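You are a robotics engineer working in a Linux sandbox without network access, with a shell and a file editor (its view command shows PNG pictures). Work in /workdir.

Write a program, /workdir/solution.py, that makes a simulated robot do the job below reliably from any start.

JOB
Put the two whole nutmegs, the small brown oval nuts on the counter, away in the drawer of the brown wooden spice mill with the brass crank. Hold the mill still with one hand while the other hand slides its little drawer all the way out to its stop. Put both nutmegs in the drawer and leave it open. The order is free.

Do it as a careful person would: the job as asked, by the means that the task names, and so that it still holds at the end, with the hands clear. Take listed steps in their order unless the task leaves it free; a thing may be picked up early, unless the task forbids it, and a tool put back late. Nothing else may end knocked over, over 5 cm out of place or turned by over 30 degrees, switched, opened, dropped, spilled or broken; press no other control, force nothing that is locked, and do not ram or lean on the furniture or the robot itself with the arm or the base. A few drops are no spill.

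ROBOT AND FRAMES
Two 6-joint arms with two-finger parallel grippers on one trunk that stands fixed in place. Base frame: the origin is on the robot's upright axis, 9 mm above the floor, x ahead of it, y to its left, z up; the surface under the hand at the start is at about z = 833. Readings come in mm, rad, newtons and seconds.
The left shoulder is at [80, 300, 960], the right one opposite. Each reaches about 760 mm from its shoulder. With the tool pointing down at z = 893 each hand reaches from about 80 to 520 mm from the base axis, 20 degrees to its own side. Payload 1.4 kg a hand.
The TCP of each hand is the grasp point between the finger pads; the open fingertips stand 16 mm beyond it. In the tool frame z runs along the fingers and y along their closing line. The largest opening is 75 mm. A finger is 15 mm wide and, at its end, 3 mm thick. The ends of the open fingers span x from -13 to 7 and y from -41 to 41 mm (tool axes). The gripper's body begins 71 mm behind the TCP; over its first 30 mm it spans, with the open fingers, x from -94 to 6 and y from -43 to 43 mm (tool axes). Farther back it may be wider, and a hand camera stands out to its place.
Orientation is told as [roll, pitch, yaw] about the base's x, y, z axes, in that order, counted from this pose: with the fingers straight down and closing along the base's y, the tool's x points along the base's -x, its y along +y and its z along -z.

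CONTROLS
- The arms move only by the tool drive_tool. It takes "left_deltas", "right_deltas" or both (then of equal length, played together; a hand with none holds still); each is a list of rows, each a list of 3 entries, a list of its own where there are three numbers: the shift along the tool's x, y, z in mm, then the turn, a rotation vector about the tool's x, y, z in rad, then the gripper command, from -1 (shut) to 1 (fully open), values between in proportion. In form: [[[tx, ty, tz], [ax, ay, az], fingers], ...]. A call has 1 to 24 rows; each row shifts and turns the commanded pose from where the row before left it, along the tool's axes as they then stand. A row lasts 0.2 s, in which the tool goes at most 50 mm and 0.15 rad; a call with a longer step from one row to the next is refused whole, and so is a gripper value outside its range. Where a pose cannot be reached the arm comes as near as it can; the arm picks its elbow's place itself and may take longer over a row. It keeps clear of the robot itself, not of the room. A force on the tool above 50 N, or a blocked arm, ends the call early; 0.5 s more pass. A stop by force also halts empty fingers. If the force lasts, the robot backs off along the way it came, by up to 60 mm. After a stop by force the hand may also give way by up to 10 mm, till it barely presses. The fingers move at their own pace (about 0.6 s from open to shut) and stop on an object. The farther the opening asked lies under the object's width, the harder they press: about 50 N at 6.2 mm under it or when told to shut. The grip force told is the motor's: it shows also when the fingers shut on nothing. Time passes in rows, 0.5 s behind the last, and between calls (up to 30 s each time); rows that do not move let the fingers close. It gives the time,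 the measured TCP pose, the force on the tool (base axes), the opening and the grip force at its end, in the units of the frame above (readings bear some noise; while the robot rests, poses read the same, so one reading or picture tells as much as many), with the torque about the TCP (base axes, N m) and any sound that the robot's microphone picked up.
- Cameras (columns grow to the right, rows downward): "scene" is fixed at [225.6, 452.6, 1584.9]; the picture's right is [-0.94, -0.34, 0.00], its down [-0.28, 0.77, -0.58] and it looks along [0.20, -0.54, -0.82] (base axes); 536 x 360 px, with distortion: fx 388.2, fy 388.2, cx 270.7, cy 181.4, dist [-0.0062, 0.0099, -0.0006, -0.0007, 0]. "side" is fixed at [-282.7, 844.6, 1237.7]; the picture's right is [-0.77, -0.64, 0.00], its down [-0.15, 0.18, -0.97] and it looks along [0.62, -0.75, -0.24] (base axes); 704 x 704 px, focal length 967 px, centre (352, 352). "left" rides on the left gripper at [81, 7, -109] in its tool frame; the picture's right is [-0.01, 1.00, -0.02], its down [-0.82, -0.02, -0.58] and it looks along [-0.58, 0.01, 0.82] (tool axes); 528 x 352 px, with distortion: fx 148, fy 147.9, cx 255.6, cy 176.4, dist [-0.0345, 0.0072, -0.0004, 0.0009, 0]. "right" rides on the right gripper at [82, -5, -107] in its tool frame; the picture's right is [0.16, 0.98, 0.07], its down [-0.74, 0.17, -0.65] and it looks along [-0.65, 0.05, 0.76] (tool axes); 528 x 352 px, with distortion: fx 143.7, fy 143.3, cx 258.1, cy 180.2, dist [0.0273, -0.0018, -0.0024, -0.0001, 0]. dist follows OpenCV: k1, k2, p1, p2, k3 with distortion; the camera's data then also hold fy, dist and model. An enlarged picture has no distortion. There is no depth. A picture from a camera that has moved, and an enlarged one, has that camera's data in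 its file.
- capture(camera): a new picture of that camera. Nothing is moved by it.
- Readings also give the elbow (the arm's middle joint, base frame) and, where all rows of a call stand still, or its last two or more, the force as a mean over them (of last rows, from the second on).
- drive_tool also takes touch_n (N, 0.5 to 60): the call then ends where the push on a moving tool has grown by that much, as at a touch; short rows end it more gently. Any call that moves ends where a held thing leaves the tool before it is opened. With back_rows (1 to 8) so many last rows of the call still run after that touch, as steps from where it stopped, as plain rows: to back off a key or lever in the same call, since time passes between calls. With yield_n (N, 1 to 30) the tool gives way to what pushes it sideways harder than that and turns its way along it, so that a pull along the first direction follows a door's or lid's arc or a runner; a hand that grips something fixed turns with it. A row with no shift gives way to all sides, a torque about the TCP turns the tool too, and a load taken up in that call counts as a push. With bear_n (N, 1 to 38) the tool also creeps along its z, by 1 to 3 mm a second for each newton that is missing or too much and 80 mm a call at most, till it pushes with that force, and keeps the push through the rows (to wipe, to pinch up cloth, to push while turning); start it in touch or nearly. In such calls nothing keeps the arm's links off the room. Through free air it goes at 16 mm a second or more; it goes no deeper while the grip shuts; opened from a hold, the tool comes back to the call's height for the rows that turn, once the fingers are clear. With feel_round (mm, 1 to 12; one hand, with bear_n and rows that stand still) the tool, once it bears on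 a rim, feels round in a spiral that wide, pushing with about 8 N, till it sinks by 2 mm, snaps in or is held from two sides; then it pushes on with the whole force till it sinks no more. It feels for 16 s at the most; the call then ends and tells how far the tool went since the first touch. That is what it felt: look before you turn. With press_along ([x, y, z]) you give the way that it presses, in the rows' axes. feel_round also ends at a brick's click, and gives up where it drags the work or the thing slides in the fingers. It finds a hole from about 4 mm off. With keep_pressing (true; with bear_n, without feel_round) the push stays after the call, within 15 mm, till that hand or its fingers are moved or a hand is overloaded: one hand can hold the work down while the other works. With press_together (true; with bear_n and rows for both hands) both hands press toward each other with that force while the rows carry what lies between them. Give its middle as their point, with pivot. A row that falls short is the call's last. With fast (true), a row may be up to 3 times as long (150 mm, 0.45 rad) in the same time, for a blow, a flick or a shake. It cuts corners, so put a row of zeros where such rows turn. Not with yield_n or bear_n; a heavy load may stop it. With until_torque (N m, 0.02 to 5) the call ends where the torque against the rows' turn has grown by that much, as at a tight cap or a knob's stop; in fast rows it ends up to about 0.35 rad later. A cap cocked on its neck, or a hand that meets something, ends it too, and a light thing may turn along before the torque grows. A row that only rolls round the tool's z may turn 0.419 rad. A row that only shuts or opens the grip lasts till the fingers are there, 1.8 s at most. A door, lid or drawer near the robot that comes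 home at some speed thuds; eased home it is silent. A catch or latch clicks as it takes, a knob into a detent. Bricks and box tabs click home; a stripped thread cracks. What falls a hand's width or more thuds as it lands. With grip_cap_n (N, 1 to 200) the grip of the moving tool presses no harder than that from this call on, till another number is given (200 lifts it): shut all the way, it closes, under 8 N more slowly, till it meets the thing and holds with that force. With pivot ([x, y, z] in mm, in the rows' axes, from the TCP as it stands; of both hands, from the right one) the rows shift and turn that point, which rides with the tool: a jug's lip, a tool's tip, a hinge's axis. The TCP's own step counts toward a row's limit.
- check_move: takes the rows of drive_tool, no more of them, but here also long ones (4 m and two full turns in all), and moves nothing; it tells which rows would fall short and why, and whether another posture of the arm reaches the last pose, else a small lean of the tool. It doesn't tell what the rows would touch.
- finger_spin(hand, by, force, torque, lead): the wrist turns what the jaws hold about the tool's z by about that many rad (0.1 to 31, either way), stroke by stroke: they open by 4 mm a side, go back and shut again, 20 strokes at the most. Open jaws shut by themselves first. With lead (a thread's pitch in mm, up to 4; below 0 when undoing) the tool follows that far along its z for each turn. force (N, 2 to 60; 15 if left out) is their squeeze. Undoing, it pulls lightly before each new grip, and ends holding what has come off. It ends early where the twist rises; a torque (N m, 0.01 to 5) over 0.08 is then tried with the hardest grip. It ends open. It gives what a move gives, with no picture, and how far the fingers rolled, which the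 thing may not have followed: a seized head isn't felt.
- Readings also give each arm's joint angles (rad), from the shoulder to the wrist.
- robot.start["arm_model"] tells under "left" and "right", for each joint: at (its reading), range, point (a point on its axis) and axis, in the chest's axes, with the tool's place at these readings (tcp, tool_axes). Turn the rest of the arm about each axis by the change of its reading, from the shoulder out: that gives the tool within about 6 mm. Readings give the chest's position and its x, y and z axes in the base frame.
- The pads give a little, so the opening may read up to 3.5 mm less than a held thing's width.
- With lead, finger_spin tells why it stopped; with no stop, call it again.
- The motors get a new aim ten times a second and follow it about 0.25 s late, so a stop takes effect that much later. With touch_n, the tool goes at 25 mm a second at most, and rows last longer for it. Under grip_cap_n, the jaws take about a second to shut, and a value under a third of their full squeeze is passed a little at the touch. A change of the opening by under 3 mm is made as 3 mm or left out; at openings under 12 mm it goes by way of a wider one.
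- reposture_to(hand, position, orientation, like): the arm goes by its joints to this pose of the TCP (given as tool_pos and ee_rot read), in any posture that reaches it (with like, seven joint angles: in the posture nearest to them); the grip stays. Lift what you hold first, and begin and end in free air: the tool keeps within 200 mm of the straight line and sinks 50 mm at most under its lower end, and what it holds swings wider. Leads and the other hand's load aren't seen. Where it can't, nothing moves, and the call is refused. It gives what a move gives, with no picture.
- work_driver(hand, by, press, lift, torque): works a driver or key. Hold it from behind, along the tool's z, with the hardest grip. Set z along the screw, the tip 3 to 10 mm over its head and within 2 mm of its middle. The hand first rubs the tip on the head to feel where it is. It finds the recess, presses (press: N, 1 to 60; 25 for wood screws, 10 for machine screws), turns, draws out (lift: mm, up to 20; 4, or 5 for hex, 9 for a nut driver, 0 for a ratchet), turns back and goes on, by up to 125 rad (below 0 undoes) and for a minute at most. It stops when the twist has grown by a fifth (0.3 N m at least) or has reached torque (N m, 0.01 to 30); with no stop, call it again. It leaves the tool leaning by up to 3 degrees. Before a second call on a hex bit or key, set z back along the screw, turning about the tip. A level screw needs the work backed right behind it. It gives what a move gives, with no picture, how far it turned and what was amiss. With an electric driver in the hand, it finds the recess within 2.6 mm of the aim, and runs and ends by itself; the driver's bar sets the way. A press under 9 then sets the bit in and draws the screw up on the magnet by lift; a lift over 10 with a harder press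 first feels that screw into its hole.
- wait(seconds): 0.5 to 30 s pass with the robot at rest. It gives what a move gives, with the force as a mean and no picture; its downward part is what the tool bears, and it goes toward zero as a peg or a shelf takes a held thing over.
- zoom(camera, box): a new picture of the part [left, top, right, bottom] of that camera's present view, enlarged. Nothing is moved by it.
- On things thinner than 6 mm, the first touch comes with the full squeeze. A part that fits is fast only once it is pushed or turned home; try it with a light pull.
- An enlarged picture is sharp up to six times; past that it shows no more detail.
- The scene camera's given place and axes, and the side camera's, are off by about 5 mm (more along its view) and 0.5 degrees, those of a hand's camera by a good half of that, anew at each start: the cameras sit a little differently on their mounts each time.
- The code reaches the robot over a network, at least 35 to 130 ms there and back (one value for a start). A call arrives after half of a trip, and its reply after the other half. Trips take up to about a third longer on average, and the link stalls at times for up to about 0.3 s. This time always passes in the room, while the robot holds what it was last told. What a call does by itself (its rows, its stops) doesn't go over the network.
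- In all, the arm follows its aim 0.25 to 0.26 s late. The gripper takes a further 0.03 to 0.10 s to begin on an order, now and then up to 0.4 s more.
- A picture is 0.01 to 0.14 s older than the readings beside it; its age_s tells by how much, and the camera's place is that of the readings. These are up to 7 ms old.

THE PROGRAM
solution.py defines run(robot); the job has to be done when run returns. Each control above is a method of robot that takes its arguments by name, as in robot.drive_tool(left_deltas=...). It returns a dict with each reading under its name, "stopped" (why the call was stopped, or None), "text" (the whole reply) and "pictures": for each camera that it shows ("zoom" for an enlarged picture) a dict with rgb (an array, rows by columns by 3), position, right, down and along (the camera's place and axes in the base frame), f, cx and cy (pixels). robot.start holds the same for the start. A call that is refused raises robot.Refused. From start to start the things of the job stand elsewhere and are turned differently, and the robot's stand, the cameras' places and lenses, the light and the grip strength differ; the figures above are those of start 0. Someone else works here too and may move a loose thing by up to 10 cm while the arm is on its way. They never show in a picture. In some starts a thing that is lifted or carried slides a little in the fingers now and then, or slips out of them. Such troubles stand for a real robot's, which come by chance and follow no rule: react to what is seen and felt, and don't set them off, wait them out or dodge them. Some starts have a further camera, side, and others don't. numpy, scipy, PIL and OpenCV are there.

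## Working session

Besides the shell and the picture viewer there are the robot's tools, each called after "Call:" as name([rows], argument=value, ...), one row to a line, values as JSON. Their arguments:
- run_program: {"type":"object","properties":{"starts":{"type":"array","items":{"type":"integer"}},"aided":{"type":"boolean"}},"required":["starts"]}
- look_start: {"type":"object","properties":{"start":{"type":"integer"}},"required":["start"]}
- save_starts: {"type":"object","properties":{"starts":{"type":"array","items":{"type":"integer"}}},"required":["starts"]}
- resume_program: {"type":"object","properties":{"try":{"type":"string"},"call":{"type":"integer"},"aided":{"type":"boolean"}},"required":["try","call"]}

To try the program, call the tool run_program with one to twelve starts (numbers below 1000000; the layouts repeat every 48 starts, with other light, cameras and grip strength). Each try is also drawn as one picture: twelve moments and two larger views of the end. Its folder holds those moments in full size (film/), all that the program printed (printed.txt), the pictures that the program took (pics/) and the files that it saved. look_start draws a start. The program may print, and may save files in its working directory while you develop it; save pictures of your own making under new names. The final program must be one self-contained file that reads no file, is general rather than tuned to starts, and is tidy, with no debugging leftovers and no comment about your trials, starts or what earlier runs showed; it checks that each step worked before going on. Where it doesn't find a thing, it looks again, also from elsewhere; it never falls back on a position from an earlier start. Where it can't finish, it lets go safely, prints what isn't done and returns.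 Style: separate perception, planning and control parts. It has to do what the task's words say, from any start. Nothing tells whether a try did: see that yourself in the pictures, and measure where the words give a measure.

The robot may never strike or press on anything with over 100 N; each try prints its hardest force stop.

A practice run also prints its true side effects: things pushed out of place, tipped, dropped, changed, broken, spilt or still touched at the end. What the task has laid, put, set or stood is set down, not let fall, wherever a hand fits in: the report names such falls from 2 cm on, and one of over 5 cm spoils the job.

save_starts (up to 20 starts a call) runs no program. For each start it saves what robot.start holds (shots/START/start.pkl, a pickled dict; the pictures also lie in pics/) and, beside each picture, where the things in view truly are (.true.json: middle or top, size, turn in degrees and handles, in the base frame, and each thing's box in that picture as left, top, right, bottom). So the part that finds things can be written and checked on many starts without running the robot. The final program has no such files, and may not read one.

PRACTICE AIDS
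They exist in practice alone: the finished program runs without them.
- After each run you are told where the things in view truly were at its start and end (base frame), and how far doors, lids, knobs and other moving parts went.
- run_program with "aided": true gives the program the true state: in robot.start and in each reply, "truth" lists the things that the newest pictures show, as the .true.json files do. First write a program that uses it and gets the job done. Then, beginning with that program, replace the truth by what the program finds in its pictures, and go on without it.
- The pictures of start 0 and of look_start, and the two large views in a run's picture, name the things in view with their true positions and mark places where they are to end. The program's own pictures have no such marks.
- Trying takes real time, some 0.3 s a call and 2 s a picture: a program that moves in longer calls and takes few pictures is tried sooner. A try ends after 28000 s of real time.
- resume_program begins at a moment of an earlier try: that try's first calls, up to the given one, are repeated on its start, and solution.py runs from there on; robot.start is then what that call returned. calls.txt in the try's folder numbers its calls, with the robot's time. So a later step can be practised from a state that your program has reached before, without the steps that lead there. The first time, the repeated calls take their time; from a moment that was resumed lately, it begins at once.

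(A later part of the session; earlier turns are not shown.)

```bash
cd /workdir && cat parts/p7_plan.py parts/p8_rig.py
```

```text
LIFT = 25.0
HIGH_LIFT = 45.0


@dataclass
class Haul:
    """A hand's grip on the mill and the places (x, y, turn) to carry it through; a single one if it stays."""
    hand: str
    grip: Grasps
    places: list


class Planner:
    """Chooses grasps, places for the mill and collision-free ways from what is known of the scene."""

    def __init__(self, world):
        self.world = world
        self.room = None
        self.nutmegs, self.failed = [], []
        self.random = np.random.default_rng(1)
        self.rims = self.knobs = self.picks = self.drops = None

    def prepare(self):
        """List the grasps that suit a mill of the size found."""
        scale, body = self.world.mill().scale, self.world.bodies["left"]
        self.rims, self.knobs, self.picks, self.drops = (
            make(scale, body) for make in (rim_grasps, knob_grasps, pick_grasps, drop_grasps))

    def solve(self, hand, poses):
        return self.world.bodies[hand].arm.solve(poses)

    def slack(self, hand, joints):
        return self.world.bodies[hand].arm.slack(joints - self.world[hand, "joints"])

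    def nutmeg_distance(self, points, but=None):
        others = [nutmeg for nutmeg in self.nutmegs if but is None or norm(nutmeg - but) > 15]
        return np.min([norm(points - nutmeg) - 13 for nutmeg in others] + [np.full(points.shape[:-1], 999.0)], 0)

    def arm_clearance(self, hand, joints, width, mill, second):
        """Room (mm) that an arm has from the clutter and the second arm, and, but for its hand, from counter and mill."""
        centres, radii = self.world.bodies[hand].balls(joints, width)
        large = np.flatnonzero((radii > 10.5) | (radii < 2.2))
        arm = 2 * len(FINGER) + len(PALM)
        nearest = [self.room.distance(centres) - radii - 8, mill.distance(centres[..., arm:, :]) - radii[arm:] - 4,
                   2 * (self.room.above(centres[..., arm:, :]) - radii[arm:] - 2)]
        if second is not None:
            kept = (second[1] > 10.5) | (second[1] < 2.2)
            apart = cdist(centres[..., large, :].reshape(-1, 3), second[0][kept]) - second[1][kept]
            nearest.append(apart.min(1).reshape(centres.shape[:-2] + large.shape) - radii[large] - 20)
        return np.concatenate(nearest, -1).min(-1)

    def way_to(self, hand, goal, width, laden=False):
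        """Joint waypoints through free air to a posture; a laden hand stays low over the counter if it can."""
        mill, second = self.world.mill(), self.world.balls(other(hand))
        centres, radii = self.world.bodies[hand].hand(width)

        def clearance(joints):
            points = apply(self.world.bodies[hand].arm.pose(joints), centres)
            near = np.min([mill.distance(points), self.room.above(points), self.nutmeg_distance(points) + 8], 0)
            return np.min([self.arm_clearance(hand, joints, width, mill, second), (near - radii).min(-1) - 4,
                           500 * self.slack(hand, joints)], 0)

        def low_clearance(joints):
            tips = self.world.bodies[hand].arm.pose(joints)[..., :3, 3]
            return np.min([clearance(joints), self.room.depth(tips) - 20, 220 - self.room.above(tips)], 0)

        for measure, margin in [(low_clearance, 18.0)] * laden + [(clearance, 24.0), (clearance, 10.0)]:
            path = find_path(self.world.joints(hand), goal, JOINT_LEVERS, measure, margin, 200)
            if path is not None:
                return path
        raise Failure(f"the {hand} arm finds no free way")

    def reach(self, hand, grasps, *poses):
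        """The least slack of the joints at each grasp and before it, with the thing at these poses or stacks of poses."""
        return np.min([self.slack(hand, self.solve(hand, pose[..., None, :, :] @ grasps.before(share)))
                       for pose in poses for share in (0, 1)], 0)

    def usable(self, hand, grasps, poses, mill, second=None, count=150):
        """The grasps that a hand can take, unhindered, on a thing at each of these poses; best first."""
        slack = self.reach(hand, grasps, *poses)
        grasps = grasps.rated(ease(slack), slack > 0.02)
        for failed in self.failed:
            change = inverse(failed) @ poses[0] @ grasps.poses
            alike = (norm(change[:, :3, 3]) < 30) & (np.trace(change, axis1=1, axis2=2) > 2 + 2 * np.cos(0.3))
            grasps = grasps.rated(-0.7 * alike, np.ones(len(grasps), bool))
        if len(grasps) > count:
            grasps = grasps[np.unique((np.linspace(0, 1, count) ** 2 * (len(grasps) - count)).astype(int) + np.arange(count))]
        if not len(grasps):
            return grasps
        tools = np.array([pose @ grasps.before(share) for pose in poses for share in (0, 1)])
        room = self.arm_clearance(hand, self.solve(hand, tools), grasps.width, mill, second).min(0)
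        centres, radii = self.world.bodies[hand].hand(grasps.width)
        nutmegs = (self.nutmeg_distance(apply(tools, centres), poses[0][:3, 3]) - radii).min((0, 2))
        return grasps.rated(0.8 * ramp(room, 0, 25) + 0.7 * ramp(nutmegs, -4, 5) - 1.5, room > 0)

    def pick(self, hand, nutmeg, second=None):
        """The ways to pick up a nutmeg."""
        mill, place = self.world.mill(), frame(position=nutmeg)
        grasps = self.usable(hand, self.picks, [place], mill, second, 400)
        centres, radii = self.world.bodies[hand].hand(grasps.width)
        room = np.min([(mill.distance(apply(place @ grasps.before(share), centres)) - radii).min(-1) for share in (0, 1)], 0)
        eyes = (grasps.before(0.6) @ self.world.bodies[hand].camera)[:, None, :3, 3]
        lines = nutmeg + np.linspace(-0.2, 0.8, 16)[:, None] * eyes
        sight = np.minimum(mill.distance(lines), self.nutmeg_distance(lines, nutmeg)).min(-1)
        return grasps.rated(0.5 * ramp(room, 5, 20) + 0.8 * ramp(sight, 0, 16) - 1.3, room > 5)

    def drop(self, hand, mill, second=None, taken=()):
        """The ways to set a nutmeg into the open drawer, preferably away from the spots taken."""
        spots = apply(self.drops.poses, IN_HAND)
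        crowded = sum(0.6 * ramp(norm((spots - spot)[:, :2]), 24, 10) for spot in taken)
        return self.usable(hand, replace(self.drops, merit=self.drops.merit - crowded), [mill.pose], mill, second)

    def pull(self, hand, mill, second=None):
        """The ways to take the knob and pull it beyond the drawer's stop."""
        poses = [mill.pose @ frame(position=[out * mill.scale, 0, 0]) for out in (mill.slide, TRAVEL + 8)]
        return self.usable(hand, self.knobs, poses, mill, second, 60)

    def grips(self, hand):
        """The ways to take the mill where it stands."""
        mill = self.world.mill()
        return self.usable(hand, self.rims, [mill.pose], mill, count=400)

    def pose_at(self, places, lift=0.0):
        """The mill's poses at places (x, y, turn)."""
        places = np.asarray(places)
        return frame(turn(places[..., 2:] * UP), places * [1, 1, 0] + (self.world.counter() + np.asarray(lift))[..., None] * UP)

    def borne(self, places):
        """Whether the counter bears the mill at these places."""
        return self.room.depth(np.asarray(places) * [1, 1, 0]) > 72 * self.world.mill().scale

    def mill_clearance(self, poses, mill):
        """Room (mm) that the mill has, at these poses, from clutter, nutmegs and the arms' bases."""
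        centres, radii = mill.bulk()
        points = apply(poses, centres)
        bases = [norm((points - body.arm.base)[..., :2]) - 110 for body in self.world.bodies.values()]
        return (np.min([self.room.distance(points) - 5, self.nutmeg_distance(points), *bases], 0) - radii).min(-1)

    def crowding(self, places, mill):
        """What it costs that the mill, at these places, is in the way of picking up the nutmegs."""
        centres, radii = mill.bulk()
        return 1.5 * ramp((self.nutmeg_distance(apply(self.pose_at(places), centres)) - radii).min(-1), 45, 10)

    def carry_way(self, hand, grip, goal):
        """Places through which a hand can carry the mill to a goal; None if there are none."""
        mill, second = self.world.mill(), self.world.balls(other(hand))
        start = place_of(mill.pose)

        def clearance(places):
            poses = self.pose_at(places, np.where(self.borne(places), LIFT, HIGH_LIFT))
            joints = self.solve(hand, poses @ grip.poses)
            arm = self.arm_clearance(hand, joints, 6.0, replace(mill, pose=frame()), second)
            return np.min([arm, self.mill_clearance(self.pose_at(places, 10.0), mill), 300 * self.slack(hand, joints)], 0)

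        short = wrap(goal[2] - start[2])
        for change in (short, short - 2 * np.pi * np.sign(short))[:1 + (abs(short) > 2)]:
            path = find_path(start, np.array([*goal[:2], start[2] + change]), PLACE_LEVERS, clearance, 15.0, 24)
            if path is not None:
                return path
        return None

    def places_for(self, hand, slide):
        """Free places that a hand might bring the mill to, and what the trip to each costs."""
        mill = replace(self.world.mill(), slide=slide)
        steps = np.concatenate([np.arange(-850.0, -60, 45), np.arange(-60, 61, 30), np.arange(85, 851, 45)])
        change = np.stack(grid(steps, steps, np.radians(np.arange(-180, 180, 15))), -1)
        places = place_of(mill.pose) + change
        away = norm(places[:, :2] - self.world.bodies[hand].arm.base[:2])
        near = (away > 270) & (away < 680) & (places[:, 0] > 100)
        places, change = places[near], change[near]
        room = self.mill_clearance(self.pose_at(places), mill)
        cost = (1.0 + norm(change[:, :2]) / 300 + np.abs(change[:, 2]) / 2.5 + 2.5 * ~self.borne(places)
                + 0.5 * ramp(room, 40, 15) + self.crowding(places, mill))
        return places[room > 15], cost[room > 15]

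    def promise(self, hand, grasps, *poses):
        """For stacks of a thing's poses, the merit of the best of these grasps that is within reach."""
        best = np.full(len(poses[0]), -np.inf)
        near = np.flatnonzero(norm(poses[0][:, :2, 3] - self.world.bodies[hand].arm.base[:2]) < 800)
        for part in np.array_split(near, len(near) // 1000 + 1):
            slack = self.reach(hand, grasps, *(pose[part] for pose in poses))
            best[part] = np.where(slack > 0.05, grasps.merit + ease(slack), -np.inf).max(1, initial=-np.inf)
        return best

    def hauls(self, hand, grips, places, gain, count=10):
        """Some promising trips to places of a given gain, each with the grips that last through it."""
        lifts = np.where(self.borne(places), LIFT, HIGH_LIFT)
        some = np.argsort(-gain)[:min(3000, np.isfinite(gain).sum())]
        score = gain[some] + self.promise(hand, grips.spread(50, 0.2), self.pose_at(places[some], lifts[some] - 45))
        for _ in range(count):
            if not np.isfinite(score.max(initial=-np.inf)):
                return
            k = some[score.argmax()]
            score[norm(offset(places[some], places[k]) * PLACE_LEVERS) < 60] = -np.inf
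            mill = replace(self.world.mill(), pose=self.pose_at(places[k], 0 if lifts[k] == LIFT else HIGH_LIFT))
            lasting = grips if lifts[k] == LIFT else replace(grips, backs=grips.backs * 0.01)
            lasting = self.usable(hand, lasting, [mill.pose], mill)
            yield k, mill, replace(lasting, backs=55 * unit(lasting.backs)).spread(4, 0.35)

    def first_possible(self, plans, wanted):
        """The best of some plans (score, hand, grip, place or None) for which there is a way."""
        for _, hand, grip, place in sorted(plans, key=lambda plan: -plan[0])[:25]:
            way = [place_of(self.world.mill().pose)] if place is None else self.carry_way(hand, grip, place)
            if way is not None:
                return Haul(hand, grip, way)
        raise Failure(f"no way was found to {wanted}")

    def opening(self, grips):
        """With which of these grips of each hand the mill is to be held, and where, so that the other can pull the drawer."""
        now, plans = self.world.mill(), []

        def consider(hand, grips, mill, place, cost):
            for k in range(len(grips)):
                holder = self.world.bodies[hand].balls(self.solve(hand, mill.pose @ grips.poses[k]), 6.0)
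                pulls = self.pull(other(hand), mill, holder)
                if len(pulls):
                    plans.append((grips.merit[k] + pulls.merit[0] - cost, hand, grips[k], place))

        for hand in grips:
            consider(hand, grips[hand].spread(10, 0.3), now, None, 0.0)
        for hand in grips:
            if len(grips[hand]) and all(plan[0] < -1.4 for plan in plans):
                places, cost = self.places_for(hand, TRAVEL)
                poses = self.pose_at(places, np.where(self.borne(places), 0, HIGH_LIFT))
                gain = self.promise(other(hand), self.knobs.spread(40, 0.3), poses) - cost
                for k, mill, lasting in self.hauls(hand, grips[hand], places, gain):
                    consider(hand, lasting, mill, places[k], cost[k])
        return self.first_possible(plans, "hold the mill with one hand and pull its drawer with the other")

    def parking(self, grips, home, nutmegs):
        """A trip, with one of these grips of each hand, to where these nutmegs can be put in, or home if there are none."""
        picks = [{hand: self.pick(hand, nutmeg).best() for hand in HANDS} for nutmeg in nutmegs]
        picks = [pick for pick in picks if np.isfinite(max(pick.values()))]

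        def stowing(drop):
            return sum(np.max([pick[hand] + drop[hand] for hand in HANDS], 0).clip(-12) for pick in picks)

        plans = []
        for hand in grips:
            change = np.stack(grid(np.arange(-24.0, 25, 12), np.arange(-24.0, 25, 12), np.radians([-12, -6, 0, 6, 12])), -1)
            change = change[norm(change[:, :2]) < 28]
            places = home + change
            room = self.mill_clearance(self.pose_at(places), self.world.mill())
            edge = self.room.depth(places * [1, 1, 0]) - 60 * self.world.mill().scale
            cost = norm(change * PLACE_LEVERS) / 80 + 0.06 * np.maximum(15 - room, 0) + 0.03 * np.maximum(25 - edge, 0)
            cost += self.crowding(places, self.world.mill())
            if picks:
                more, trip = self.places_for(hand, TRAVEL)
                places, cost = np.vstack([places, more[self.borne(more)]]), np.append(cost, trip[self.borne(more)])
            poses = self.pose_at(places)
            gain = stowing({name: self.promise(name, self.drops.spread(40, 0.3), poses) for name in HANDS}) - cost
            for k, mill, lasting in self.hauls(hand, grips[hand], places, gain):
                mill = replace(mill, pose=poses[k])
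                worth = stowing({name: self.drop(name, mill).best() for name in HANDS}) - cost[k]
                plans += [(lasting.merit[n] + worth, hand, lasting[n], places[k]) for n in range(len(lasting))]
        return self.first_possible(plans, "set the mill down where it is wanted")

    def errand(self):
        """The nutmeg to take next, the hand for it, and the spot to lay it on if the other hand is to put it in."""
        drop = {hand: self.drop(hand, self.world.mill()).best() for hand in HANDS}
        plans = []
        for nutmeg in self.nutmegs:
            pick = {hand: self.pick(hand, nutmeg).best() for hand in HANDS}
            direct = [(pick[hand] + drop[hand], nutmeg, hand, None) for hand in HANDS]
            giver = max(HANDS, key=pick.get)
            relayed = pick[giver] + drop[other(giver)] - 1.0
            plans += direct
            if relayed - 0.4 > max(plan[0] for plan in direct):
                merit, spot = self.handover(nutmeg)
                plans.append((relayed + merit, nutmeg, giver, spot))
        best = max(plans, key=lambda plan: plan[0], default=[-np.inf])
        return best[1:] if np.isfinite(best[0]) else None

    def handover(self, nutmeg, hands=HANDS):
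        """The merit and place of the best free spot to lay a nutmeg on, within reach of these hands."""
        spots = np.stack(grid(np.arange(0.0, 720, 30), np.arange(-840.0, 841, 30), nutmeg[2:]), -1)
        room = np.min([self.room.depth(spots) - 20, self.room.distance(spots), self.world.mill().distance(spots) - 20,
                       self.nutmeg_distance(spots, nutmeg) + 10], 0)
        spots, room = spots[room > 45], room[room > 45]
        gain = 0.5 * ramp(room, 45, 110) - 0.5 - norm(spots - nutmeg) / 1500
        some = self.picks.spread(150, 0.4)
        promise = gain + sum(self.promise(hand, some, frame(position=spots)) for hand in hands)
        rated = [(gain[k] + sum(self.pick(hand, spots[k]).best() for hand in hands), spots[k]) for k in np.argsort(-promise)[:6]]
        return max(rated, key=lambda entry: entry[0], default=(-np.inf, None))

    def clearing(self):
        """The nutmeg that the drawer would come out over, the hand to take it aside, and the spot; None if there is none."""
        later = copy.copy(self)
        later.world = self.world.varied()
        later.world["works"] = [TRAVEL, self.world.mill().crank]
        for nutmeg in self.nutmegs:
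            now, then = (planner.world.mill().distance(nutmeg[None])[0] for planner in (self, later))
            if then < min(45, now - 10):
                pick = {hand: self.pick(hand, nutmeg).best() for hand in HANDS}
                giver = max(HANDS, key=pick.get)
                taker = max(HANDS, key=lambda hand: later.drop(hand, later.world.mill()).best() + (hand == giver))
                merit, spot = later.handover(nutmeg, sorted({giver, taker}))
                if np.isfinite(pick[giver] + merit):
                    return nutmeg, giver, spot
        return None

    def rest(self, hand, eye):
        """A drawn-in posture that leaves the mill in sight from a place."""
        mill = self.world.mill()
        joints = np.tile(DRAWN_IN, (9, 1))
        joints[:, 0] = np.linspace(-0.8, 0.8, 9)
        centres, radii = self.world.bodies[hand].balls(joints, FULL_OPENING)
        room = (np.minimum(self.room.distance(centres), mill.distance(centres)) - radii).min(1)
        room = np.minimum(room, (cdist(centres.reshape(-1, 3), self.world.balls(other(hand))[0]).reshape(9, -1)).min(1) - 80)
        sight = (norm(np.cross(centres - eye, unit(mill.world([0, 0, 70]) - eye))) - radii) / norm(centres - eye)
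        outward = joints[:, 0] * np.sign(self.world.bodies[hand].arm.base[1])
        return joints[np.argmax(3 * ramp(room, 0, 90) + ramp(sight.min(1), 0, 0.2) - 0.5 * np.abs(outward - 0.2))]

    def viewpoint(self, hand, lens, target, used):
        """A posture whose camera looks steeply down on a target and its surroundings, from none of the places used."""
        body, mill = self.world.bodies[hand], self.world.mill()
        joints = self.random.uniform([-1.6, -0.6, 0.45, 0.6, -1.2, -1.85], [1.6, 0.6, 1.5, 1.65, 1.2, 1.85], (12000, 6))
        cameras = body.arm.pose(joints) @ body.camera
        ring = heading(np.arange(8) * np.pi / 4)
        points = target + np.vstack([ring[::2] * 80, [190 * UP], ring * 170, ring * 300])
        shown = lens.shows(lens.pixels(apply(inverse(cameras), points)), 12)
        sight = cameras[:, :3, 3] - target
        score = (9 * (self.slack(hand, joints) > 0.12) + 2 * shown[:, :5].mean(1) + shown[:, 5:].mean(1) + 1.5 * unit(sight)[:, 2] - ramp(norm(sight), 330, 200)
                 - norm((joints - self.world.joints(hand)) * JOINT_LEVERS) / 2500
                 - sum(0.6 * ramp(norm(cameras[:, :3, 3] - eye), 250, 0) for eye in used))
        joints = joints[np.argsort(-score)[:600]]
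        centres, radii = body.balls(joints, FULL_OPENING)
        room = np.minimum(self.arm_clearance(hand, joints, FULL_OPENING, mill, self.world.balls(other(hand))),
                          (np.minimum(mill.distance(centres), self.room.above(centres) + 30) - radii).min(1))
        return joints[np.argmax(np.minimum(room, 55))]


def ease(slack):
    """What a posture loses in merit for being near the joints' limits."""
    return 1.2 * np.sqrt(ramp(slack, 0.02, 0.25)) - 1.2


def place_of(pose):
    return np.array([*pose[:2, 3], bearing(pose[:3, 0])])


def offset(places, origin):
    """The shift and the shorter turn from one place to others."""
    change = places - origin
    change[..., 2] = wrap(change[..., 2])
    return change


# ----------------------------------------------------------------------------------------------
# Control
# ----------------------------------------------------------------------------------------------

STIFFNESS = np.array([80e3, 80e3, 80e3, 10e3, 10e3, 10e3])
FRICTION = np.array([0.004, 0.0115, 0.008, 0.007, 0.007, 0.005])


class Rig:
    """Drives the soft arms to true poses and takes pictures, keeping the world's estimate up to date."""

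    def __init__(self, robot):
        self.robot = robot
        self.state = robot.start
        chest = np.array(self.state["chest position"])
        self.arms = {hand: Arm(self.state["arm_model"][hand], chest) for hand in HANDS}
        cameras = {hand: inverse(self.reading(hand)) @ View(hand, self.state["pictures"][hand]).told for hand in HANDS}
        self.world = World({hand: Body(self.arms[hand], cameras[hand]) for hand in HANDS})
        self.planner = Planner(self.world)
        self.take(self.state)
        self.command = dict(self.world.angles)
        self.opening = dict.fromkeys(HANDS, FULL_OPENING)
        self.load = dict.fromkeys(HANDS, (0.0, np.zeros(3)))

    def reading(self, hand):
        """The tool's pose as the motors tell it."""
        axes = Rotation.from_euler("xyz", self.state[hand + "_ee_rot"]).as_matrix() * [-1, 1, -1]
        return frame(axes, self.state[hand + "_tool_pos"])

    def take(self, state):
        self.state = state
        for hand in HANDS:
            self.world.moved(hand, self.arms[hand].solve(self.reading(hand)), state[hand + "_width"])

    def motor_angles(self, hand, poses):
        """What the motors read when the tool truly has these poses."""
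        return self.arms[hand].solve(poses @ inverse(nudge(self.world[hand, "play"]))) - self.world[hand, "joints"]

    def brace(self, hand, angles):
        """By how much the command has to lead these angles to bear the hand's load."""
        weight, centre = self.load[hand]
        heights = apply(self.arms[hand].pose(angles[..., None, :] + 1e-4 * np.eye(7, 6)), centre)[..., 2]
        return weight * (heights[..., :6] - heights[..., 6:]) / 1e-4 / STIFFNESS

    def play(self, hand, commands, **options):
        """Command these joint angles, one set a row. False if the robot stopped or fell short."""
        fingers = float(np.clip(2 * self.opening[hand] / FULL_OPENING - 1, -1, 1))
        for first in range(0, len(commands), 24):
            angles = np.array([self.command[hand], *commands[first:first + 24]])
            poses = self.arms[hand].pose(angles)
            rows = [[step[:3, 3].tolist(), turn_vector(step[:3, :3]).tolist(), fingers]
                    for step in inverse(poses[:-1]) @ poses[1:]]
            self.take(self.robot.drive_tool(**{hand + "_deltas": rows}, **options))
            self.command[hand] = angles[-1]
            if self.state["stopped"] or "out of reach" in self.state["text"]:
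                self.command[hand] = self.world.angles[hand]
                return False
        return True

    def sweep(self, hand, commands, pace, **options):
        """Run through closely spaced joint angles at up to pace mm a row, easing in and out."""
        arm = self.arms[hand]
        commands = np.vstack([self.command[hand], np.clip(commands, arm.low + [0.02, 0.02, 0.2, 0.02, 0.02, 0.02], arm.high - 0.02)])
        poses = arm.pose(commands)
        steps = inverse(poses[:-1]) @ poses[1:]
        swiftest = min(pace / 200, 0.13)
        cost = np.max([norm(steps[:, :3, 3]) / pace, norm(turn_vector(steps[:, :3, :3])) / swiftest,
                       np.abs(np.diff(commands, axis=0)).max(1) / (1.5 * swiftest)], 0)
        done = np.concatenate([[0], np.cumsum(cost + 1e-6)])
        count = int(np.ceil(done[-1])) + (2 if done[-1] > 1.5 else 0)
        speed = np.minimum(np.minimum(np.arange(count) + 1, count - np.arange(count)), 3)
        places = np.cumsum(speed) / speed.sum() * done[-1]
        return self.play(hand, np.stack([np.interp(places, done, joint) for joint in commands.T], -1), **options)

    def follow(self, hand, path, pace=35.0):
        """Run along true joint angles through free air."""
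        line = fill_in(path, JOINT_LEVERS, 5.0)[1:]
        lead = np.linspace(1, 0, len(line) + 1)[1:, None] * (self.command[hand] - self.world.angles[hand])
        return self.sweep(hand, line - self.world[hand, "joints"] + lead, pace)

    def travel(self, hand, goal, laden=False):
        """Take an arm round all that is in the way to true joint angles."""
        width = max(self.opening[hand], self.world.width[hand])
        if norm((goal - self.world.joints(hand)) * JOINT_LEVERS) > 25:
            self.follow(hand, self.planner.way_to(hand, goal, width, laden), 20.0 if laden else 35.0)
        if np.abs(goal - self.world.joints(hand)).max() > 0.15:
            raise Failure(f"the {hand} arm was stopped on its way")

    def trace(self, hand, poses, pace, **options):
        """Run through closely spaced true poses, with the command leading by what load and friction take."""
        now, angles = self.world.angles[hand], self.motor_angles(hand, poses)
        lead = self.command[hand] - now - self.brace(hand, now)
        rubbing = FRICTION * np.sign(angles - now) - np.clip(lead, -1.2 * FRICTION, 1.2 * FRICTION)
        lead = lead + 0.85 * rubbing * (1 - np.exp(-np.abs(angles - now) / 0.003))
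        return self.sweep(hand, angles + self.brace(hand, angles) + lead, pace, **options)

    def glide(self, hand, target, pace=10.0, **options):
        return self.trace(hand, between(self.world.tool(hand), target, np.linspace(0, 1, 9)[1:]), pace, **options)

    def move(self, hand, target, pace=10.0, within=1.2, tries=3):
        """Go straight to a true pose, work off what the soft joints leave, and tell how far off the tool ends."""
        self.glide(hand, target, pace)
        for _ in range(tries):
            distance, angle = gap(self.world.tool(hand), target)
            if (distance < within and angle < 0.03) or distance > 20:
                break
            self.glide(hand, between(self.world.tool(hand), target, 0.8), pace)
        return gap(self.world.tool(hand), target)[0]

    def touch_down(self, hand, target):
        """Go to a pose and on below it until the hand comes no lower. False if it meets nothing."""
        for depth in np.arange(2.0, 23, 4):
            height = self.world.tool(hand)[2, 3]
            self.glide(hand, shifted(target, -depth * UP), 6.0)
            if self.world.tool(hand)[2, 3] > max(height - 1.3, target[2, 3] - depth + 4):
                return True
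        return False

    def bear(self, hand, weight, centre, pace=6.0):
        """Let the hand take up a weight (N) that acts at a point in its axes; below 0 it presses down."""
        before = self.brace(hand, self.world.angles[hand])
        self.load[hand] = weight, centre
        change = self.brace(hand, self.world.angles[hand]) - before
        self.sweep(hand, self.command[hand] + np.linspace(0, 1, 9)[1:, None] * change, pace)

    def relax(self, hand, share=1.0):
        """Bring the command back to where the hand is, so that it stops pushing."""
        self.load[hand] = 0.0, np.zeros(3)
        change = self.world.angles[hand] - self.command[hand]
        self.sweep(hand, self.command[hand] + np.linspace(0, share, 5)[1:, None] * change, 5.0)

    def fingers(self, hand, opening, **options):
        self.opening[hand] = opening
        self.play(hand, [self.command[hand]] * 3, **options)
        return self.world.width[hand]

    def view(self, camera, box=None):
        """A new picture, enlarged if a box is given."""
        if box is None:
            picture = self.robot.capture(camera=camera)["pictures"][camera]
        else:
            picture = self.robot.zoom(camera=camera, box=[int(edge) for edge in box])["pictures"]["zoom"]
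        return self.world.masked(View(camera, picture))
```

```bash
cd /workdir && cat parts/p9a_look.py parts/p9b_job.py parts/x_dbg.py
```

```text
AROUND_MILL = np.stack(grid([-80, 80], [-80, 90], [-10, 100]), -1).tolist() + [[-45, 0, 160], [0, 85, 205], [30, 40, 205]]


class Lookout:
    """Takes the pictures that the job needs and keeps the world and the planner's map up to date."""

    def __init__(self, rig):
        self.rig, self.world, self.planner = rig, rig.world, rig.planner
        self.lenses = {camera: View(camera, picture) for camera, picture in rig.state["pictures"].items()}
        self.fixed = sorted(set(self.lenses) - set(HANDS))
        for hand in HANDS:
            self.world.see_fingers(self.lenses[hand])
        for view in self.lenses.values():
            self.world.masked(view)
        self.sights, self.first_mill = [], None
        self.eyes = []

    def close_up(self, camera, points):
        """A new picture of the part of a camera's view where these points are; None if they are out of it."""
        lens = self.lenses[camera]
        pixels = lens.project(points, self.world.camera(lens))
        low, high = np.maximum(pixels.min(0), 0), np.minimum(pixels.max(0), lens.size)
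        if (high - low).min() < 20:
            return None
        return self.rig.view(camera, [*low, *high] if ((high - low) / lens.size).max() < 0.8 else None)

    def mill_view(self, camera, mill=None):
        mill = mill or self.world.mill()
        return self.close_up(camera, mill.world(AROUND_MILL + [[mill.slide + 95, side, 20] for side in (-50, 50)]))

    def lock_on(self, camera):
        """Search a camera's whole view for the mill. True if it was found."""
        view = self.rig.view(camera)
        for mill in guess_mills(view, [self.world.counter()] if self.world.counter() else COUNTER_HEIGHTS):
            zoom = self.mill_view(camera, mill)
            if zoom is None:
                continue
            turned = [replace(mill, pose=mill.pose @ frame(turn(k * np.pi / 2 * UP))) for k in range(4)]
            guess, count, share = max((self.world.supposing(one, view.pose[:3, 3]).fit_mill(zoom) for one in turned),
                                      key=lambda fit: fit[1] * fit[2])
            if count >= 110 and share > 0.62:
                self.world.adopt(guess)
                return True
        return False

    def find_mill(self):
        """Find the mill from the start, drawing the arms in and swinging them aside if they hide it."""
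        found = any(self.lock_on(camera) for camera in self.fixed)
        for swing in (0.0, 0.5, -0.4):
            for hand, outward in zip(HANDS, (1, -1)):
                self.rig.follow(hand, [self.world.joints(hand), DRAWN_IN + swing * outward * np.eye(6)[0]])
            if found or any(self.lock_on(camera) for camera in self.fixed + list(HANDS)):
                return
        raise Failure("the spice mill was not found")

    def mill(self, *cameras):
        """Look at the mill with each of these cameras. True if one of them shows it as believed."""
        self.world.loosen("works", [0.0, 0.03])
        return any([view is not None and self.world.see_mill(view) for view in map(self.mill_view, cameras)])

    def refind_mill(self):
        if not self.mill(*self.fixed, *HANDS) and not any(self.lock_on(camera) for camera in self.fixed + list(HANDS)):
            raise Failure("the spice mill is not to be seen")

    def drawer(self, *cameras):
        """Read how far the drawer is out with the first of these cameras that shows it. False if none does."""
        return any(view is not None and self.world.see_drawer(view) for view in map(self.mill_view, cameras))

    def nutmeg(self, camera):
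        """Look for the nutmeg aimed at; a hand looks farther round if it is not in its place. True if it was seen."""
        world = self.world
        others = [nutmeg for nutmeg in self.planner.nutmegs if norm(nutmeg - world.nutmeg()) > 12]
        for reach in (22.0, 140.0)[:1 + (camera in HANDS)]:
            view = self.close_up(camera, world.nutmeg() + (reach + 45) * heading(np.arange(8) * np.pi / 4))
            if view is None:
                continue
            seen = [(norm(place - world.nutmeg()), pixel) for pixel, place in zip(*spot_nutmegs(view, world.mill(), world.counter()))
                    if all(norm(place - nutmeg) > min(norm(place - world.nutmeg()), 30) for nutmeg in others)]
            away, pixel = min(seen, key=lambda entry: entry[0], default=(np.inf, None))
            if away > reach:
                away, pixel = 0.0, track_nutmeg(view, world.mill(), world.nutmeg()) if camera in HANDS else None
            if pixel is not None:
                world.loosen("nutmeg", np.array([1, 1, 0]) * (away if away > 14 else 0.5))
                world.see_nutmeg(view, pixel)
                self.planner.nutmegs = others + [world.nutmeg()]
                return True
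        return False

    def rest(self, *hands):
        for hand in hands:
            self.rig.travel(hand, self.planner.rest(hand, self.lenses["scene"].pose[:3, 3]))

    def overview(self, camera):
        """A camera's whole view, placed by the mill where that shows, and added to those that the map is made from."""
        self.mill(camera)
        view = self.rig.view(camera)
        self.sights.append((view, counter_marks(view, self.world.mill(), self.world.counter())))
        return view

    def overlook(self, hand, target):
        """Take a hand's camera to where it looks down on a target, and return that view."""
        self.rig.opening[hand] = 0.0
        self.rig.travel(hand, self.planner.viewpoint(hand, self.lenses[hand], target, self.eyes))
        view = self.overview(hand)
        self.eyes.append(view.pose[:3, 3])
        return view

    def chart(self, views, wanted):
        """Make the planner's map and its list of nutmegs anew."""
        for view, _ in self.sights:
            if view.camera in self.fixed:
                view.pose = self.world.camera(view)
        self.planner.nutmegs = agreed_nutmegs(views, self.world.mill(), self.world.counter())[:wanted]
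        self.planner.room = Room(self.sights, self.first_mill, self.world.counter(), self.planner.nutmegs)

    def survey(self, wanted):
        """Look over the counter from several places, until so many nutmegs have been seen from near by."""
        world, planner = self.world, self.planner
        views = []
        if self.first_mill is None:
            self.first_mill, views = world.mill(), [self.lenses[camera] for camera in self.fixed]
            self.sights = [(view, counter_marks(world.balanced(view), world.mill(), world.counter())) for view in views]
        views += [self.overview(camera) for camera in self.fixed + list(HANDS)]
        self.chart(views, wanted)
        foot = world.mill().pose[:3, 3]
        for hand in HANDS:
            views.append(self.overlook(hand, foot))
            self.rest(hand)
        self.chart(views, wanted)
        aside = np.cross(UP, planner.room.inward)
        unseen = sorted((foot + step * aside for step in (-500, -250, 250, 500)), key=norm)
        visited = []
        for _ in range(6):
            new = [nutmeg for nutmeg in planner.nutmegs if all(norm(nutmeg - place) > 150 for place in visited)]
            if not new and (len(planner.nutmegs) == wanted or not unseen):
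                break
            visited.append(new[0] if new else unseen.pop(0))
            hand = min(HANDS, key=lambda name: norm(world.bodies[name].arm.base - visited[-1]))
            views.append(self.overlook(hand, visited[-1]))
            self.chart(views, wanted)
            self.rest(hand)


MILL_WEIGHT = 9.0
HOLDING_DOWN = 10.0
NUTMEGS = 2
SETBACKS = 3


class Job:
    """Does the next thing that is missing, checks it, and after a setback lets go, looks again and goes on."""

    def __init__(self, robot):
        self.rig = Rig(robot)
        self.world, self.planner = self.rig.world, self.rig.planner
        self.look = Lookout(self.rig)
        self.home = self.aim = self.grip = None
        self.exits = {}
        self.mill_hand = self.nutmeg_hand = None
        self.held = IN_HAND
        self.stowed = []

    def approach(self, hand, grasp, locate, look):
        """Bring a hand close to a grasp on a thing, looking at it again and again, and return the grasp's pose."""
        self.aim = locate() @ grasp.poses
        self.rig.travel(hand, self.planner.solve(hand, locate() @ grasp.before()), hand == self.nutmeg_hand)
        for share in (1.0, 0.5, 0.0):
            if not look(hand) and share > 0:
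                raise Failure(f"the {hand} hand does not see what it reaches for")
            if gap(locate() @ grasp.poses, self.aim)[0] > 25:
                raise Failure(f"what the {hand} hand reaches for is no longer where it was")
            self.exits[hand] = locate() @ grasp.before()
            if share > 0:
                self.rig.move(hand, locate() @ grasp.before(share), within=1.0 + 3 * share ** 2)
        return locate() @ grasp.poses

    def arrive(self, hand, pose):
        miss = self.rig.move(hand, pose, 7.0, tries=2)
        if miss > 6:
            raise Failure(f"the {hand} hand stays {miss:.0f} mm short of its aim")

    def let_go(self, hand, opening):
        """Open a hand without pushing, and back it off the way it came."""
        self.rig.relax(hand)
        self.rig.fingers(hand, opening)
        self.back_off(hand)

    def back_off(self, hand):
        if hand in self.exits:
            self.rig.move(hand, self.exits.pop(hand), within=6.0, tries=1)

    def mill_grips(self):
        """The grips on the mill to choose from: the one that a hand has, or all that each hand can take."""
        if self.mill_hand:
            pose = inverse(self.world.mill().pose) @ self.world.tool(self.mill_hand)
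            return {self.mill_hand: replace(self.grip, poses=pose, merit=np.zeros(()))[None]}
        return {hand: self.planner.grips(hand) for hand in HANDS}

    def take_mill(self, haul):
        """Grip the mill by its hopper, unless it is held already, and carry it as planned."""
        hand = haul.hand
        if not self.mill_hand:
            self.rig.opening[hand] = haul.grip.width
            self.arrive(hand, self.approach(hand, haul.grip, lambda: self.world.mill().pose, self.look.mill))
            self.home = place_of(self.world.mill().pose) if self.home is None else self.home
            self.mill_hand, self.grip = hand, haul.grip
            width = self.rig.fingers(hand, 0.0, grip_cap_n=200)
            self.world.jolted(2.5)
            if not 2 < width < 12:
                raise Failure("the hopper's wall is not between the fingers")
            self.look.mill(hand)
        self.carry_mill(haul.places)

    def place_mill(self, pose, **options):
        """Move the carried mill straight to a pose."""
        hand = self.mill_hand
        miss = self.rig.move(hand, pose @ inverse(self.world.mill().pose) @ self.world.tool(hand), 6.0, **options)
        if self.world.width[hand] < 2:
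            self.mill_stands(30.0)
            raise Failure("the mill slipped out of the fingers")
        return miss

    def lift_mill(self, lift):
        hand, mill = self.mill_hand, self.world.mill()
        if not self.world.carrier:
            self.world.lifted(hand)
            self.rig.bear(hand, MILL_WEIGHT * mill.scale ** 3, apply(inverse(self.world.tool(hand)), mill.world([0, 0, 60])))
        for _ in range(2):
            self.place_mill(self.planner.pose_at(place_of(mill.pose), lift), within=5.0)
            self.world.jolted(3.5)
            self.look.mill(hand, *self.look.fixed)

    def carry_mill(self, places):
        """Lift the mill, take it through these places, and set it down if the counter is under the last."""
        if len(places) < 2:
            return
        hand, line = self.mill_hand, fill_in(places, PLACE_LEVERS, 5.0)
        lift = LIFT if self.planner.borne(line).all() else HIGH_LIFT
        self.lift_mill(lift)
        for stretch in np.array_split(self.planner.pose_at(line, lift), len(line) // 14 + 1):
            self.rig.trace(hand, stretch @ inverse(self.world.mill().pose) @ self.world.tool(hand), 10.0)
            if self.place_mill(stretch[-1], within=6.0) > 30:
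                raise Failure("the mill was held up on its way")
        self.look.mill(hand, *self.look.fixed)
        if self.planner.borne(places[-1]):
            self.set_mill_down(places[-1])

    def set_mill_down(self, place):
        for lift in (10.0, 0.0):
            self.place_mill(self.planner.pose_at(place, lift), within=3.0)
        for share in (0.5, 1.0, 1.0):
            self.rig.relax(self.mill_hand, share)
        self.mill_stands(5.0)
        self.look.mill(self.mill_hand, *self.look.fixed)

    def mill_stands(self, doubt):
        self.rig.load[self.mill_hand] = 0.0, np.zeros(3)
        self.world.landed(doubt)

    def release_mill(self):
        hand, self.mill_hand = self.mill_hand, None
        self.exits[hand] = shifted(self.world.tool(hand), self.world.mill().pose[:3, :3] @ self.grip.backs)
        self.let_go(hand, self.grip.width)
        self.world.jolted(3.0)
        self.look.mill(hand)
        self.look.rest(hand)

    def park_mill(self, nutmegs):
        """Bring the mill to where these nutmegs can be put in, or back home if there are none, and let go of it."""
        home = place_of(self.world.mill().pose) if self.home is None else self.home
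        self.take_mill(self.planner.parking(self.mill_grips(), home, nutmegs))
        self.release_mill()

    def drawer_pose(self):
        mill = self.world.mill()
        return mill.pose @ frame(position=[mill.slide * mill.scale, 0, 0])

    def pull_drawer(self, hand):
        """Take the knob and pull until the drawer comes no farther."""
        world, rig = self.world, self.rig
        pulls = self.planner.pull(hand, world.mill(), world.balls(other(hand)))
        if not len(pulls):
            raise Failure("the drawer's knob cannot be reached")
        if not world.carrier:
            rig.bear(self.mill_hand, -HOLDING_DOWN, np.zeros(3))
            world.jolted(2.0)
        rig.opening[hand] = pulls.width
        self.arrive(hand, self.approach(hand, pulls[0], self.drawer_pose, self.look.mill))
        rig.fingers(hand, 0.0, grip_cap_n=200)
        start = world.mill().slide - world.mill().local(world.tool(hand)[:3, 3])[0]
        for _ in range(8):
            mill = world.mill()
            if not 14 < world.width[hand] / mill.scale < 25:
                raise Failure("the drawer's knob is not between the fingers")
            rig.glide(hand, shifted(world.tool(hand), max((TRAVEL - mill.slide) * mill.scale, 4.0) * mill.pose[:3, 0]), 6.0)
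            self.exits[hand] = shifted(world.tool(hand), mill.pose[:3, :3] @ pulls.backs[0])
            world.reset("works", [min(start + mill.local(world.tool(hand)[:3, 3])[0], TRAVEL), mill.crank], [2.0, 0.06])
            world.jolted(3.0)
            self.look.drawer(hand)
            if world.mill().slide < mill.slide + 1.5 and self.drawer_open():
                break
        self.let_go(hand, pulls.width)
        world.jolted(2.0)
        self.look.drawer(hand, *self.look.fixed)
        self.look.rest(hand)

    def drawer_open(self):
        return self.world.mill().slide > TRAVEL - 2.5

    def open_drawer(self):
        haul = self.planner.opening(self.mill_grips())
        errand = self.planner.clearing() if len(haul.places) == 1 else None
        if errand:
            return self.move_nutmeg(*errand)
        self.take_mill(haul)
        if not len(self.planner.pull(other(haul.hand), self.world.mill(), self.world.balls(haul.hand))):
            haul = self.planner.opening(self.mill_grips())
            self.take_mill(haul)
        self.pull_drawer(other(haul.hand))
        if not self.drawer_open():
            raise Failure("the drawer is not out to its stop")
        if len(haul.places) > 1:
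            self.park_mill(self.planner.nutmegs)
        else:
            self.release_mill()

    def holds_nutmeg(self, hand):
        return 12 < self.world.width[hand] / self.world.mill().scale < 26

    def pick_nutmeg(self, hand, nutmeg):
        """Come down round a nutmeg till the fingertips feel the counter, centre them on it, and lift it."""
        world, rig = self.world, self.rig

        def locate():
            return frame(position=world.nutmeg())

        world.reset("nutmeg", [*nutmeg[:2], NUTMEG * world.mill().scale], [8.0, 8.0, 0.6])
        self.look.nutmeg("scene")
        grasps = self.planner.pick(hand, world.nutmeg())
        if not len(grasps):
            raise Failure("the nutmeg cannot be reached")
        rig.opening[hand] = grasps.width
        if rig.touch_down(hand, self.approach(hand, grasps[0], locate, self.look.nutmeg)):
            rig.relax(hand, 0.6)
            world.feel_counter(hand)
        self.look.nutmeg(hand)
        target = locate() @ grasps.poses[0]
        if gap(world.tool(hand), target)[0] > 3:
            rig.relax(hand)
            rig.move(hand, shifted(target, 5 * UP), within=2.0)
            rig.move(hand, shifted(target, -UP), within=2.0, tries=1)
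        rig.fingers(hand, 0.0, grip_cap_n=20)
        self.held = apply(inverse(world.tool(hand)), world.nutmeg()) * [1, 0, 1]
        self.back_off(hand)
        if not self.holds_nutmeg(hand):
            raise Failure("the nutmeg is not between the fingers")
        self.nutmeg_hand = hand
        self.planner.nutmegs.pop()

    def set_nutmeg_down(self, grasps, locate, look):
        """Bring the held nutmeg to the best of these grasps and open the fingers a little."""
        hand = self.nutmeg_hand

        def check():
            if not self.holds_nutmeg(hand):
                self.nutmeg_hand = None
                raise Failure("the nutmeg slipped out of the fingers")
            return True

        if not len(grasps):
            raise Failure("there is no way to set the nutmeg down")
        self.arrive(hand, self.approach(hand, grasps[0], locate, lambda _: check() and look(hand)))
        check()
        self.nutmeg_hand = None
        self.let_go(hand, self.world.width[hand] + 10)

    def lay_nutmeg(self, spot):
        hand = self.nutmeg_hand
        self.set_nutmeg_down(self.planner.pick(hand, spot), lambda: frame(position=spot + 2 * UP), lambda _: True)
        self.planner.nutmegs.append(spot)
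        self.look.rest(hand)

    def drop_nutmeg(self):
        hand = self.nutmeg_hand
        drops = self.planner.drop(hand, self.world.mill(), taken=self.stowed)
        self.set_nutmeg_down(drops, lambda: self.world.mill().pose, self.look.mill)
        self.stowed.append(apply(drops.poses[0], IN_HAND))
        self.look.drawer(hand)
        self.look.rest(hand)

    def move_nutmeg(self, nutmeg, hand, spot):
        """Take a nutmeg to a spot on the counter, or to the drawer if there is none."""
        self.pick_nutmeg(hand, nutmeg)
        if spot is None:
            self.drop_nutmeg()
        else:
            self.lay_nutmeg(spot)

    def stow_nutmeg(self):
        """Put a nutmeg into the drawer, or within reach of the hand that can."""
        if self.nutmeg_hand:
            return self.drop_nutmeg()
        if not self.planner.nutmegs:
            raise Failure("no further nutmeg is to be seen")
        errand = self.planner.errand()
        if errand is None:
            raise Failure("no hand can take a nutmeg to the drawer")
        self.move_nutmeg(*errand)

    def mill_at_home(self):
        away = offset(place_of(self.world.mill().pose), self.home) if self.home is not None else np.zeros(3)
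        return norm(away[:2]) < 40 and abs(away[2]) < np.radians(22)

    def missing(self):
        """What is not done yet, with the step that does it."""
        steps = [(self.drawer_open(), "the drawer is not fully open", self.open_drawer),
                 (len(self.stowed) == NUTMEGS, f"{NUTMEGS - len(self.stowed)} of the nutmegs not in the drawer", self.stow_nutmeg),
                 (self.mill_at_home(), "the mill is not back in its place", lambda: self.park_mill([]))]
        return [(text, step) for done, text, step in steps if not done]

    def stand_back(self):
        """Let go of the mill, with the counter under it, and draw the arms in."""
        for hand in HANDS:
            if hand != self.mill_hand and hand in self.exits:
                self.let_go(hand, 0.0 if hand == self.nutmeg_hand else max(self.world.width[hand] + 10, self.rig.opening[hand]))
        self.look.rest(*(hand for hand in HANDS if hand not in (self.mill_hand, self.nutmeg_hand)))
        if self.world.carrier:
            self.park_mill([])
        elif self.mill_hand:
            self.release_mill()

    def do(self):
        self.look.find_mill()
        self.look.survey(NUTMEGS)
        self.planner.prepare()
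        setbacks = 0
        while self.missing() and setbacks < SETBACKS:
            try:
                self.missing()[0][1]()
            except Failure as failure:
                print(f"Setback: {failure}.")
                setbacks += 1
                self.planner.failed += [] if self.aim is None else [self.aim]
                self.aim = None
                self.stand_back()
                self.look.refind_mill()
                if not self.nutmeg_hand:
                    self.look.survey(NUTMEGS - len(self.stowed))


def run(robot):
    job = Job(robot)
    try:
        job.do()
    except (Failure, robot.Refused) as failure:
        print(f"Stopped: {failure}.")
    for text, _ in job.missing():
        print(f"Not done: {text}.")

import pickle, builtins, time, traceback
np.set_printoptions(precision=1,suppress=True,linewidth=200)
_out=open("out.txt","w"); SPY=None; _depth=[0]
def say(*a): builtins.print(' '*_depth[0]+'#%d'%(len(SPY.log)-1 if SPY else 0),*a,file=_out,flush=True)
def print(*a): builtins.print(*a); say('PRINT',*a)
def things(r):
    T=r.get('truth',[]); return T['things'] if isinstance(T,dict) else T
class Spy:
    def __init__(s,robot): s.r=robot; s.start=robot.start; s.Refused=robot.Refused; s.log=[('start',{},robot.start)]; s.last=robot.start
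    def __getattr__(s,name):
        def call(**kw):
            R=getattr(s.r,name)(**kw); s.log.append((name,kw,{**R,'pictures':{c:{k:v for k,v in p.items() if k!='rgb'} for c,p in R['pictures'].items()}})); s.last=R
            if name=='drive_tool':
                for h in HANDS:
                    if h+'_deltas' in kw:
                        extra=[l for l in R['text'].split('\n') if not l.startswith(('t:','left_','right_','chest')) and 'joints allow' not in l]
                        say('.' if not extra else '!','%s n%d t%.0f'%(h[0],len(kw[h+'_deltas']),R['t']),np.array(R[h+'_tool_pos']),'F',np.array(R[h+'_contact_force']),'w',R[h+'_width'],int(R[h+'_grip_force']),' | '.join(extra)[:200])
            return R
        return call
_pos=[None]
def mill_err(w):
    T=things(SPY.last); m=[o for o in T if o['name']=='spice mill']; M=w.mill()
    t='z%.0f tilt%.0f slide %.1f'%(w['mill'][2],np.degrees(norm(w['mill'][3:5])),M.slide)
    if m:
        m=m[0]; key=(m['centre'][:2],m['yaw'])
        if key!=_pos[0]: _pos[0]=key; t+=' @%d,%d,%d'%(*key[0],key[1])
        t+=' ERR %s yaw%.0f (foot %d tilt %d) s%.3f'%(M.world([0,0,71.1])-m['centre'],np.degrees(wrap(bearing(M.pose[:3,0])-np.radians(m['yaw']-90))),m['foot_top_z'][0],m['tilt'],M.scale*142.2/m['size'][2])
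    for o in T:
        if 'now' in o and 'mill' in o['name'] and o['now']: t+=' %s %.0f/%.0f'%(o['name'][11:],o['now'],o['shut_open'][1])
    return t
def spy_on(cls,name,before=None,after=None):
    f=getattr(cls,name)
    def g(s,*a,**k):
        if before: say(name,before(s,*a,**k))
        _depth[0]+=bool(before); t=time.process_time()
        try: r=f(s,*a,**k)
        finally: _depth[0]-=bool(before)
        if after: say(name,'->',after(s,r,*a,**k),'' if time.process_time()-t<3 else '[%.0fs]'%(time.process_time()-t))
        return r
    setattr(cls,name,g)
def _haul(P,H,*a):
    o=offset(H.places[-1],H.places[0]); return '%s m%.1f n%d d%d t%d%s'%(H.hand[0],H.grip.merit,len(H.places),norm(o[:2]),np.degrees(o[2]),'' if P.borne(H.places[-1]) else ' AIR')
def nut_err(p):
    N=[np.array(o['centre']) for o in things(SPY.last) if o['name']=='nutmeg']
    return min((p-n for n in N),key=norm) if N else p
_fits=[]
_fm=World.fit_mill
def _fit(s,v):
    r=_fm(s,v); _fits.append('%d/%.2f'%r[1:]); return r
World.fit_mill=_fit
def _pop():
    t=' '.join(_fits); _fits.clear(); return t
for n in 'take_mill lift_mill carry_mill set_mill_down release_mill park_mill pull_drawer open_drawer pick_nutmeg set_nutmeg_down stand_back'.split():
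    if hasattr(Job,n): spy_on(Job,n,lambda s,*a,**k:[x for x in a if isinstance(x,str)] or '')
spy_on(Job,'approach',lambda s,h,g,loc,*a,**k:'%s merit %.1f z%s y%s'%(h,g.merit,(loc()@g.poses)[:3,2],(loc()@g.poses)[:3,1]))
spy_on(Lookout,'survey',lambda s,*a:a)
spy_on(Lookout,'chart',None,lambda s,r,*a:[nut_err(n).round().tolist() for n in s.planner.nutmegs])
spy_on(Lookout,'lock_on',None,lambda s,r,c:'%s %s %s %s'%(c,r,_pop(),mill_err(s.world) if r else ''))
spy_on(Lookout,'nutmeg',None,lambda s,r,c:'%s %s'%(r,nut_err(s.world.nutmeg())))
spy_on(World,'see_mill',None,lambda s,r,v:'%s %s %s %s'%(v.camera,'ok' if r else 'NO',_pop(),mill_err(s) if r else ''))
spy_on(World,'see_drawer',None,lambda s,r,v:'%s %.1f'%(r,s['works'][0]))
spy_on(Planner,'opening',None,_haul); spy_on(Planner,'parking',None,_haul)
spy_on(Planner,'errand',None,lambda s,r:r); spy_on(Planner,'way_to',None,lambda s,r,h,*a:'%s %d'%(h,len(r)))
spy_on(Rig,'move',None,lambda s,r,h,t,*a,**k:'%.1f mm %.1f deg'%(r,np.degrees(gap(s.world.tool(h),t)[1])))
spy_on(World,'feel_counter',lambda s,h:'believed %.1f over'%((apply(s.tool(h),s.bodies[h].hand(s.width[h])[0])[:,2]-s.bodies[h].hand(0)[1]).min()-s.counter()))
spy_on(Job,'pick_nutmeg',None,lambda s,r,h,n:'held %s w %.1f'%(s.held,s.world.width[h]))
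spy_on(Job,'drop_nutmeg',None,lambda s,r:'spot %s'%(s.stowed[-1]/s.world.mill().scale-[0,0,25.3]))
spy_on(Planner,'clearing',None,lambda s,r:r)
_run=run
def run(robot):
    global SPY
    SPY=Spy(robot)
    try: _run(SPY); say('END t',[R['t'] for _,_,R in SPY.log if 't' in R][-1],'cpu %.0f'%time.process_time())
    except Exception: say('CRASH',traceback.format_exc()); builtins.print('CRASH')
    finally:
        if type(robot).__name__!='Replay': pickle.dump(SPY.log,open('log.pkl','wb'))
```

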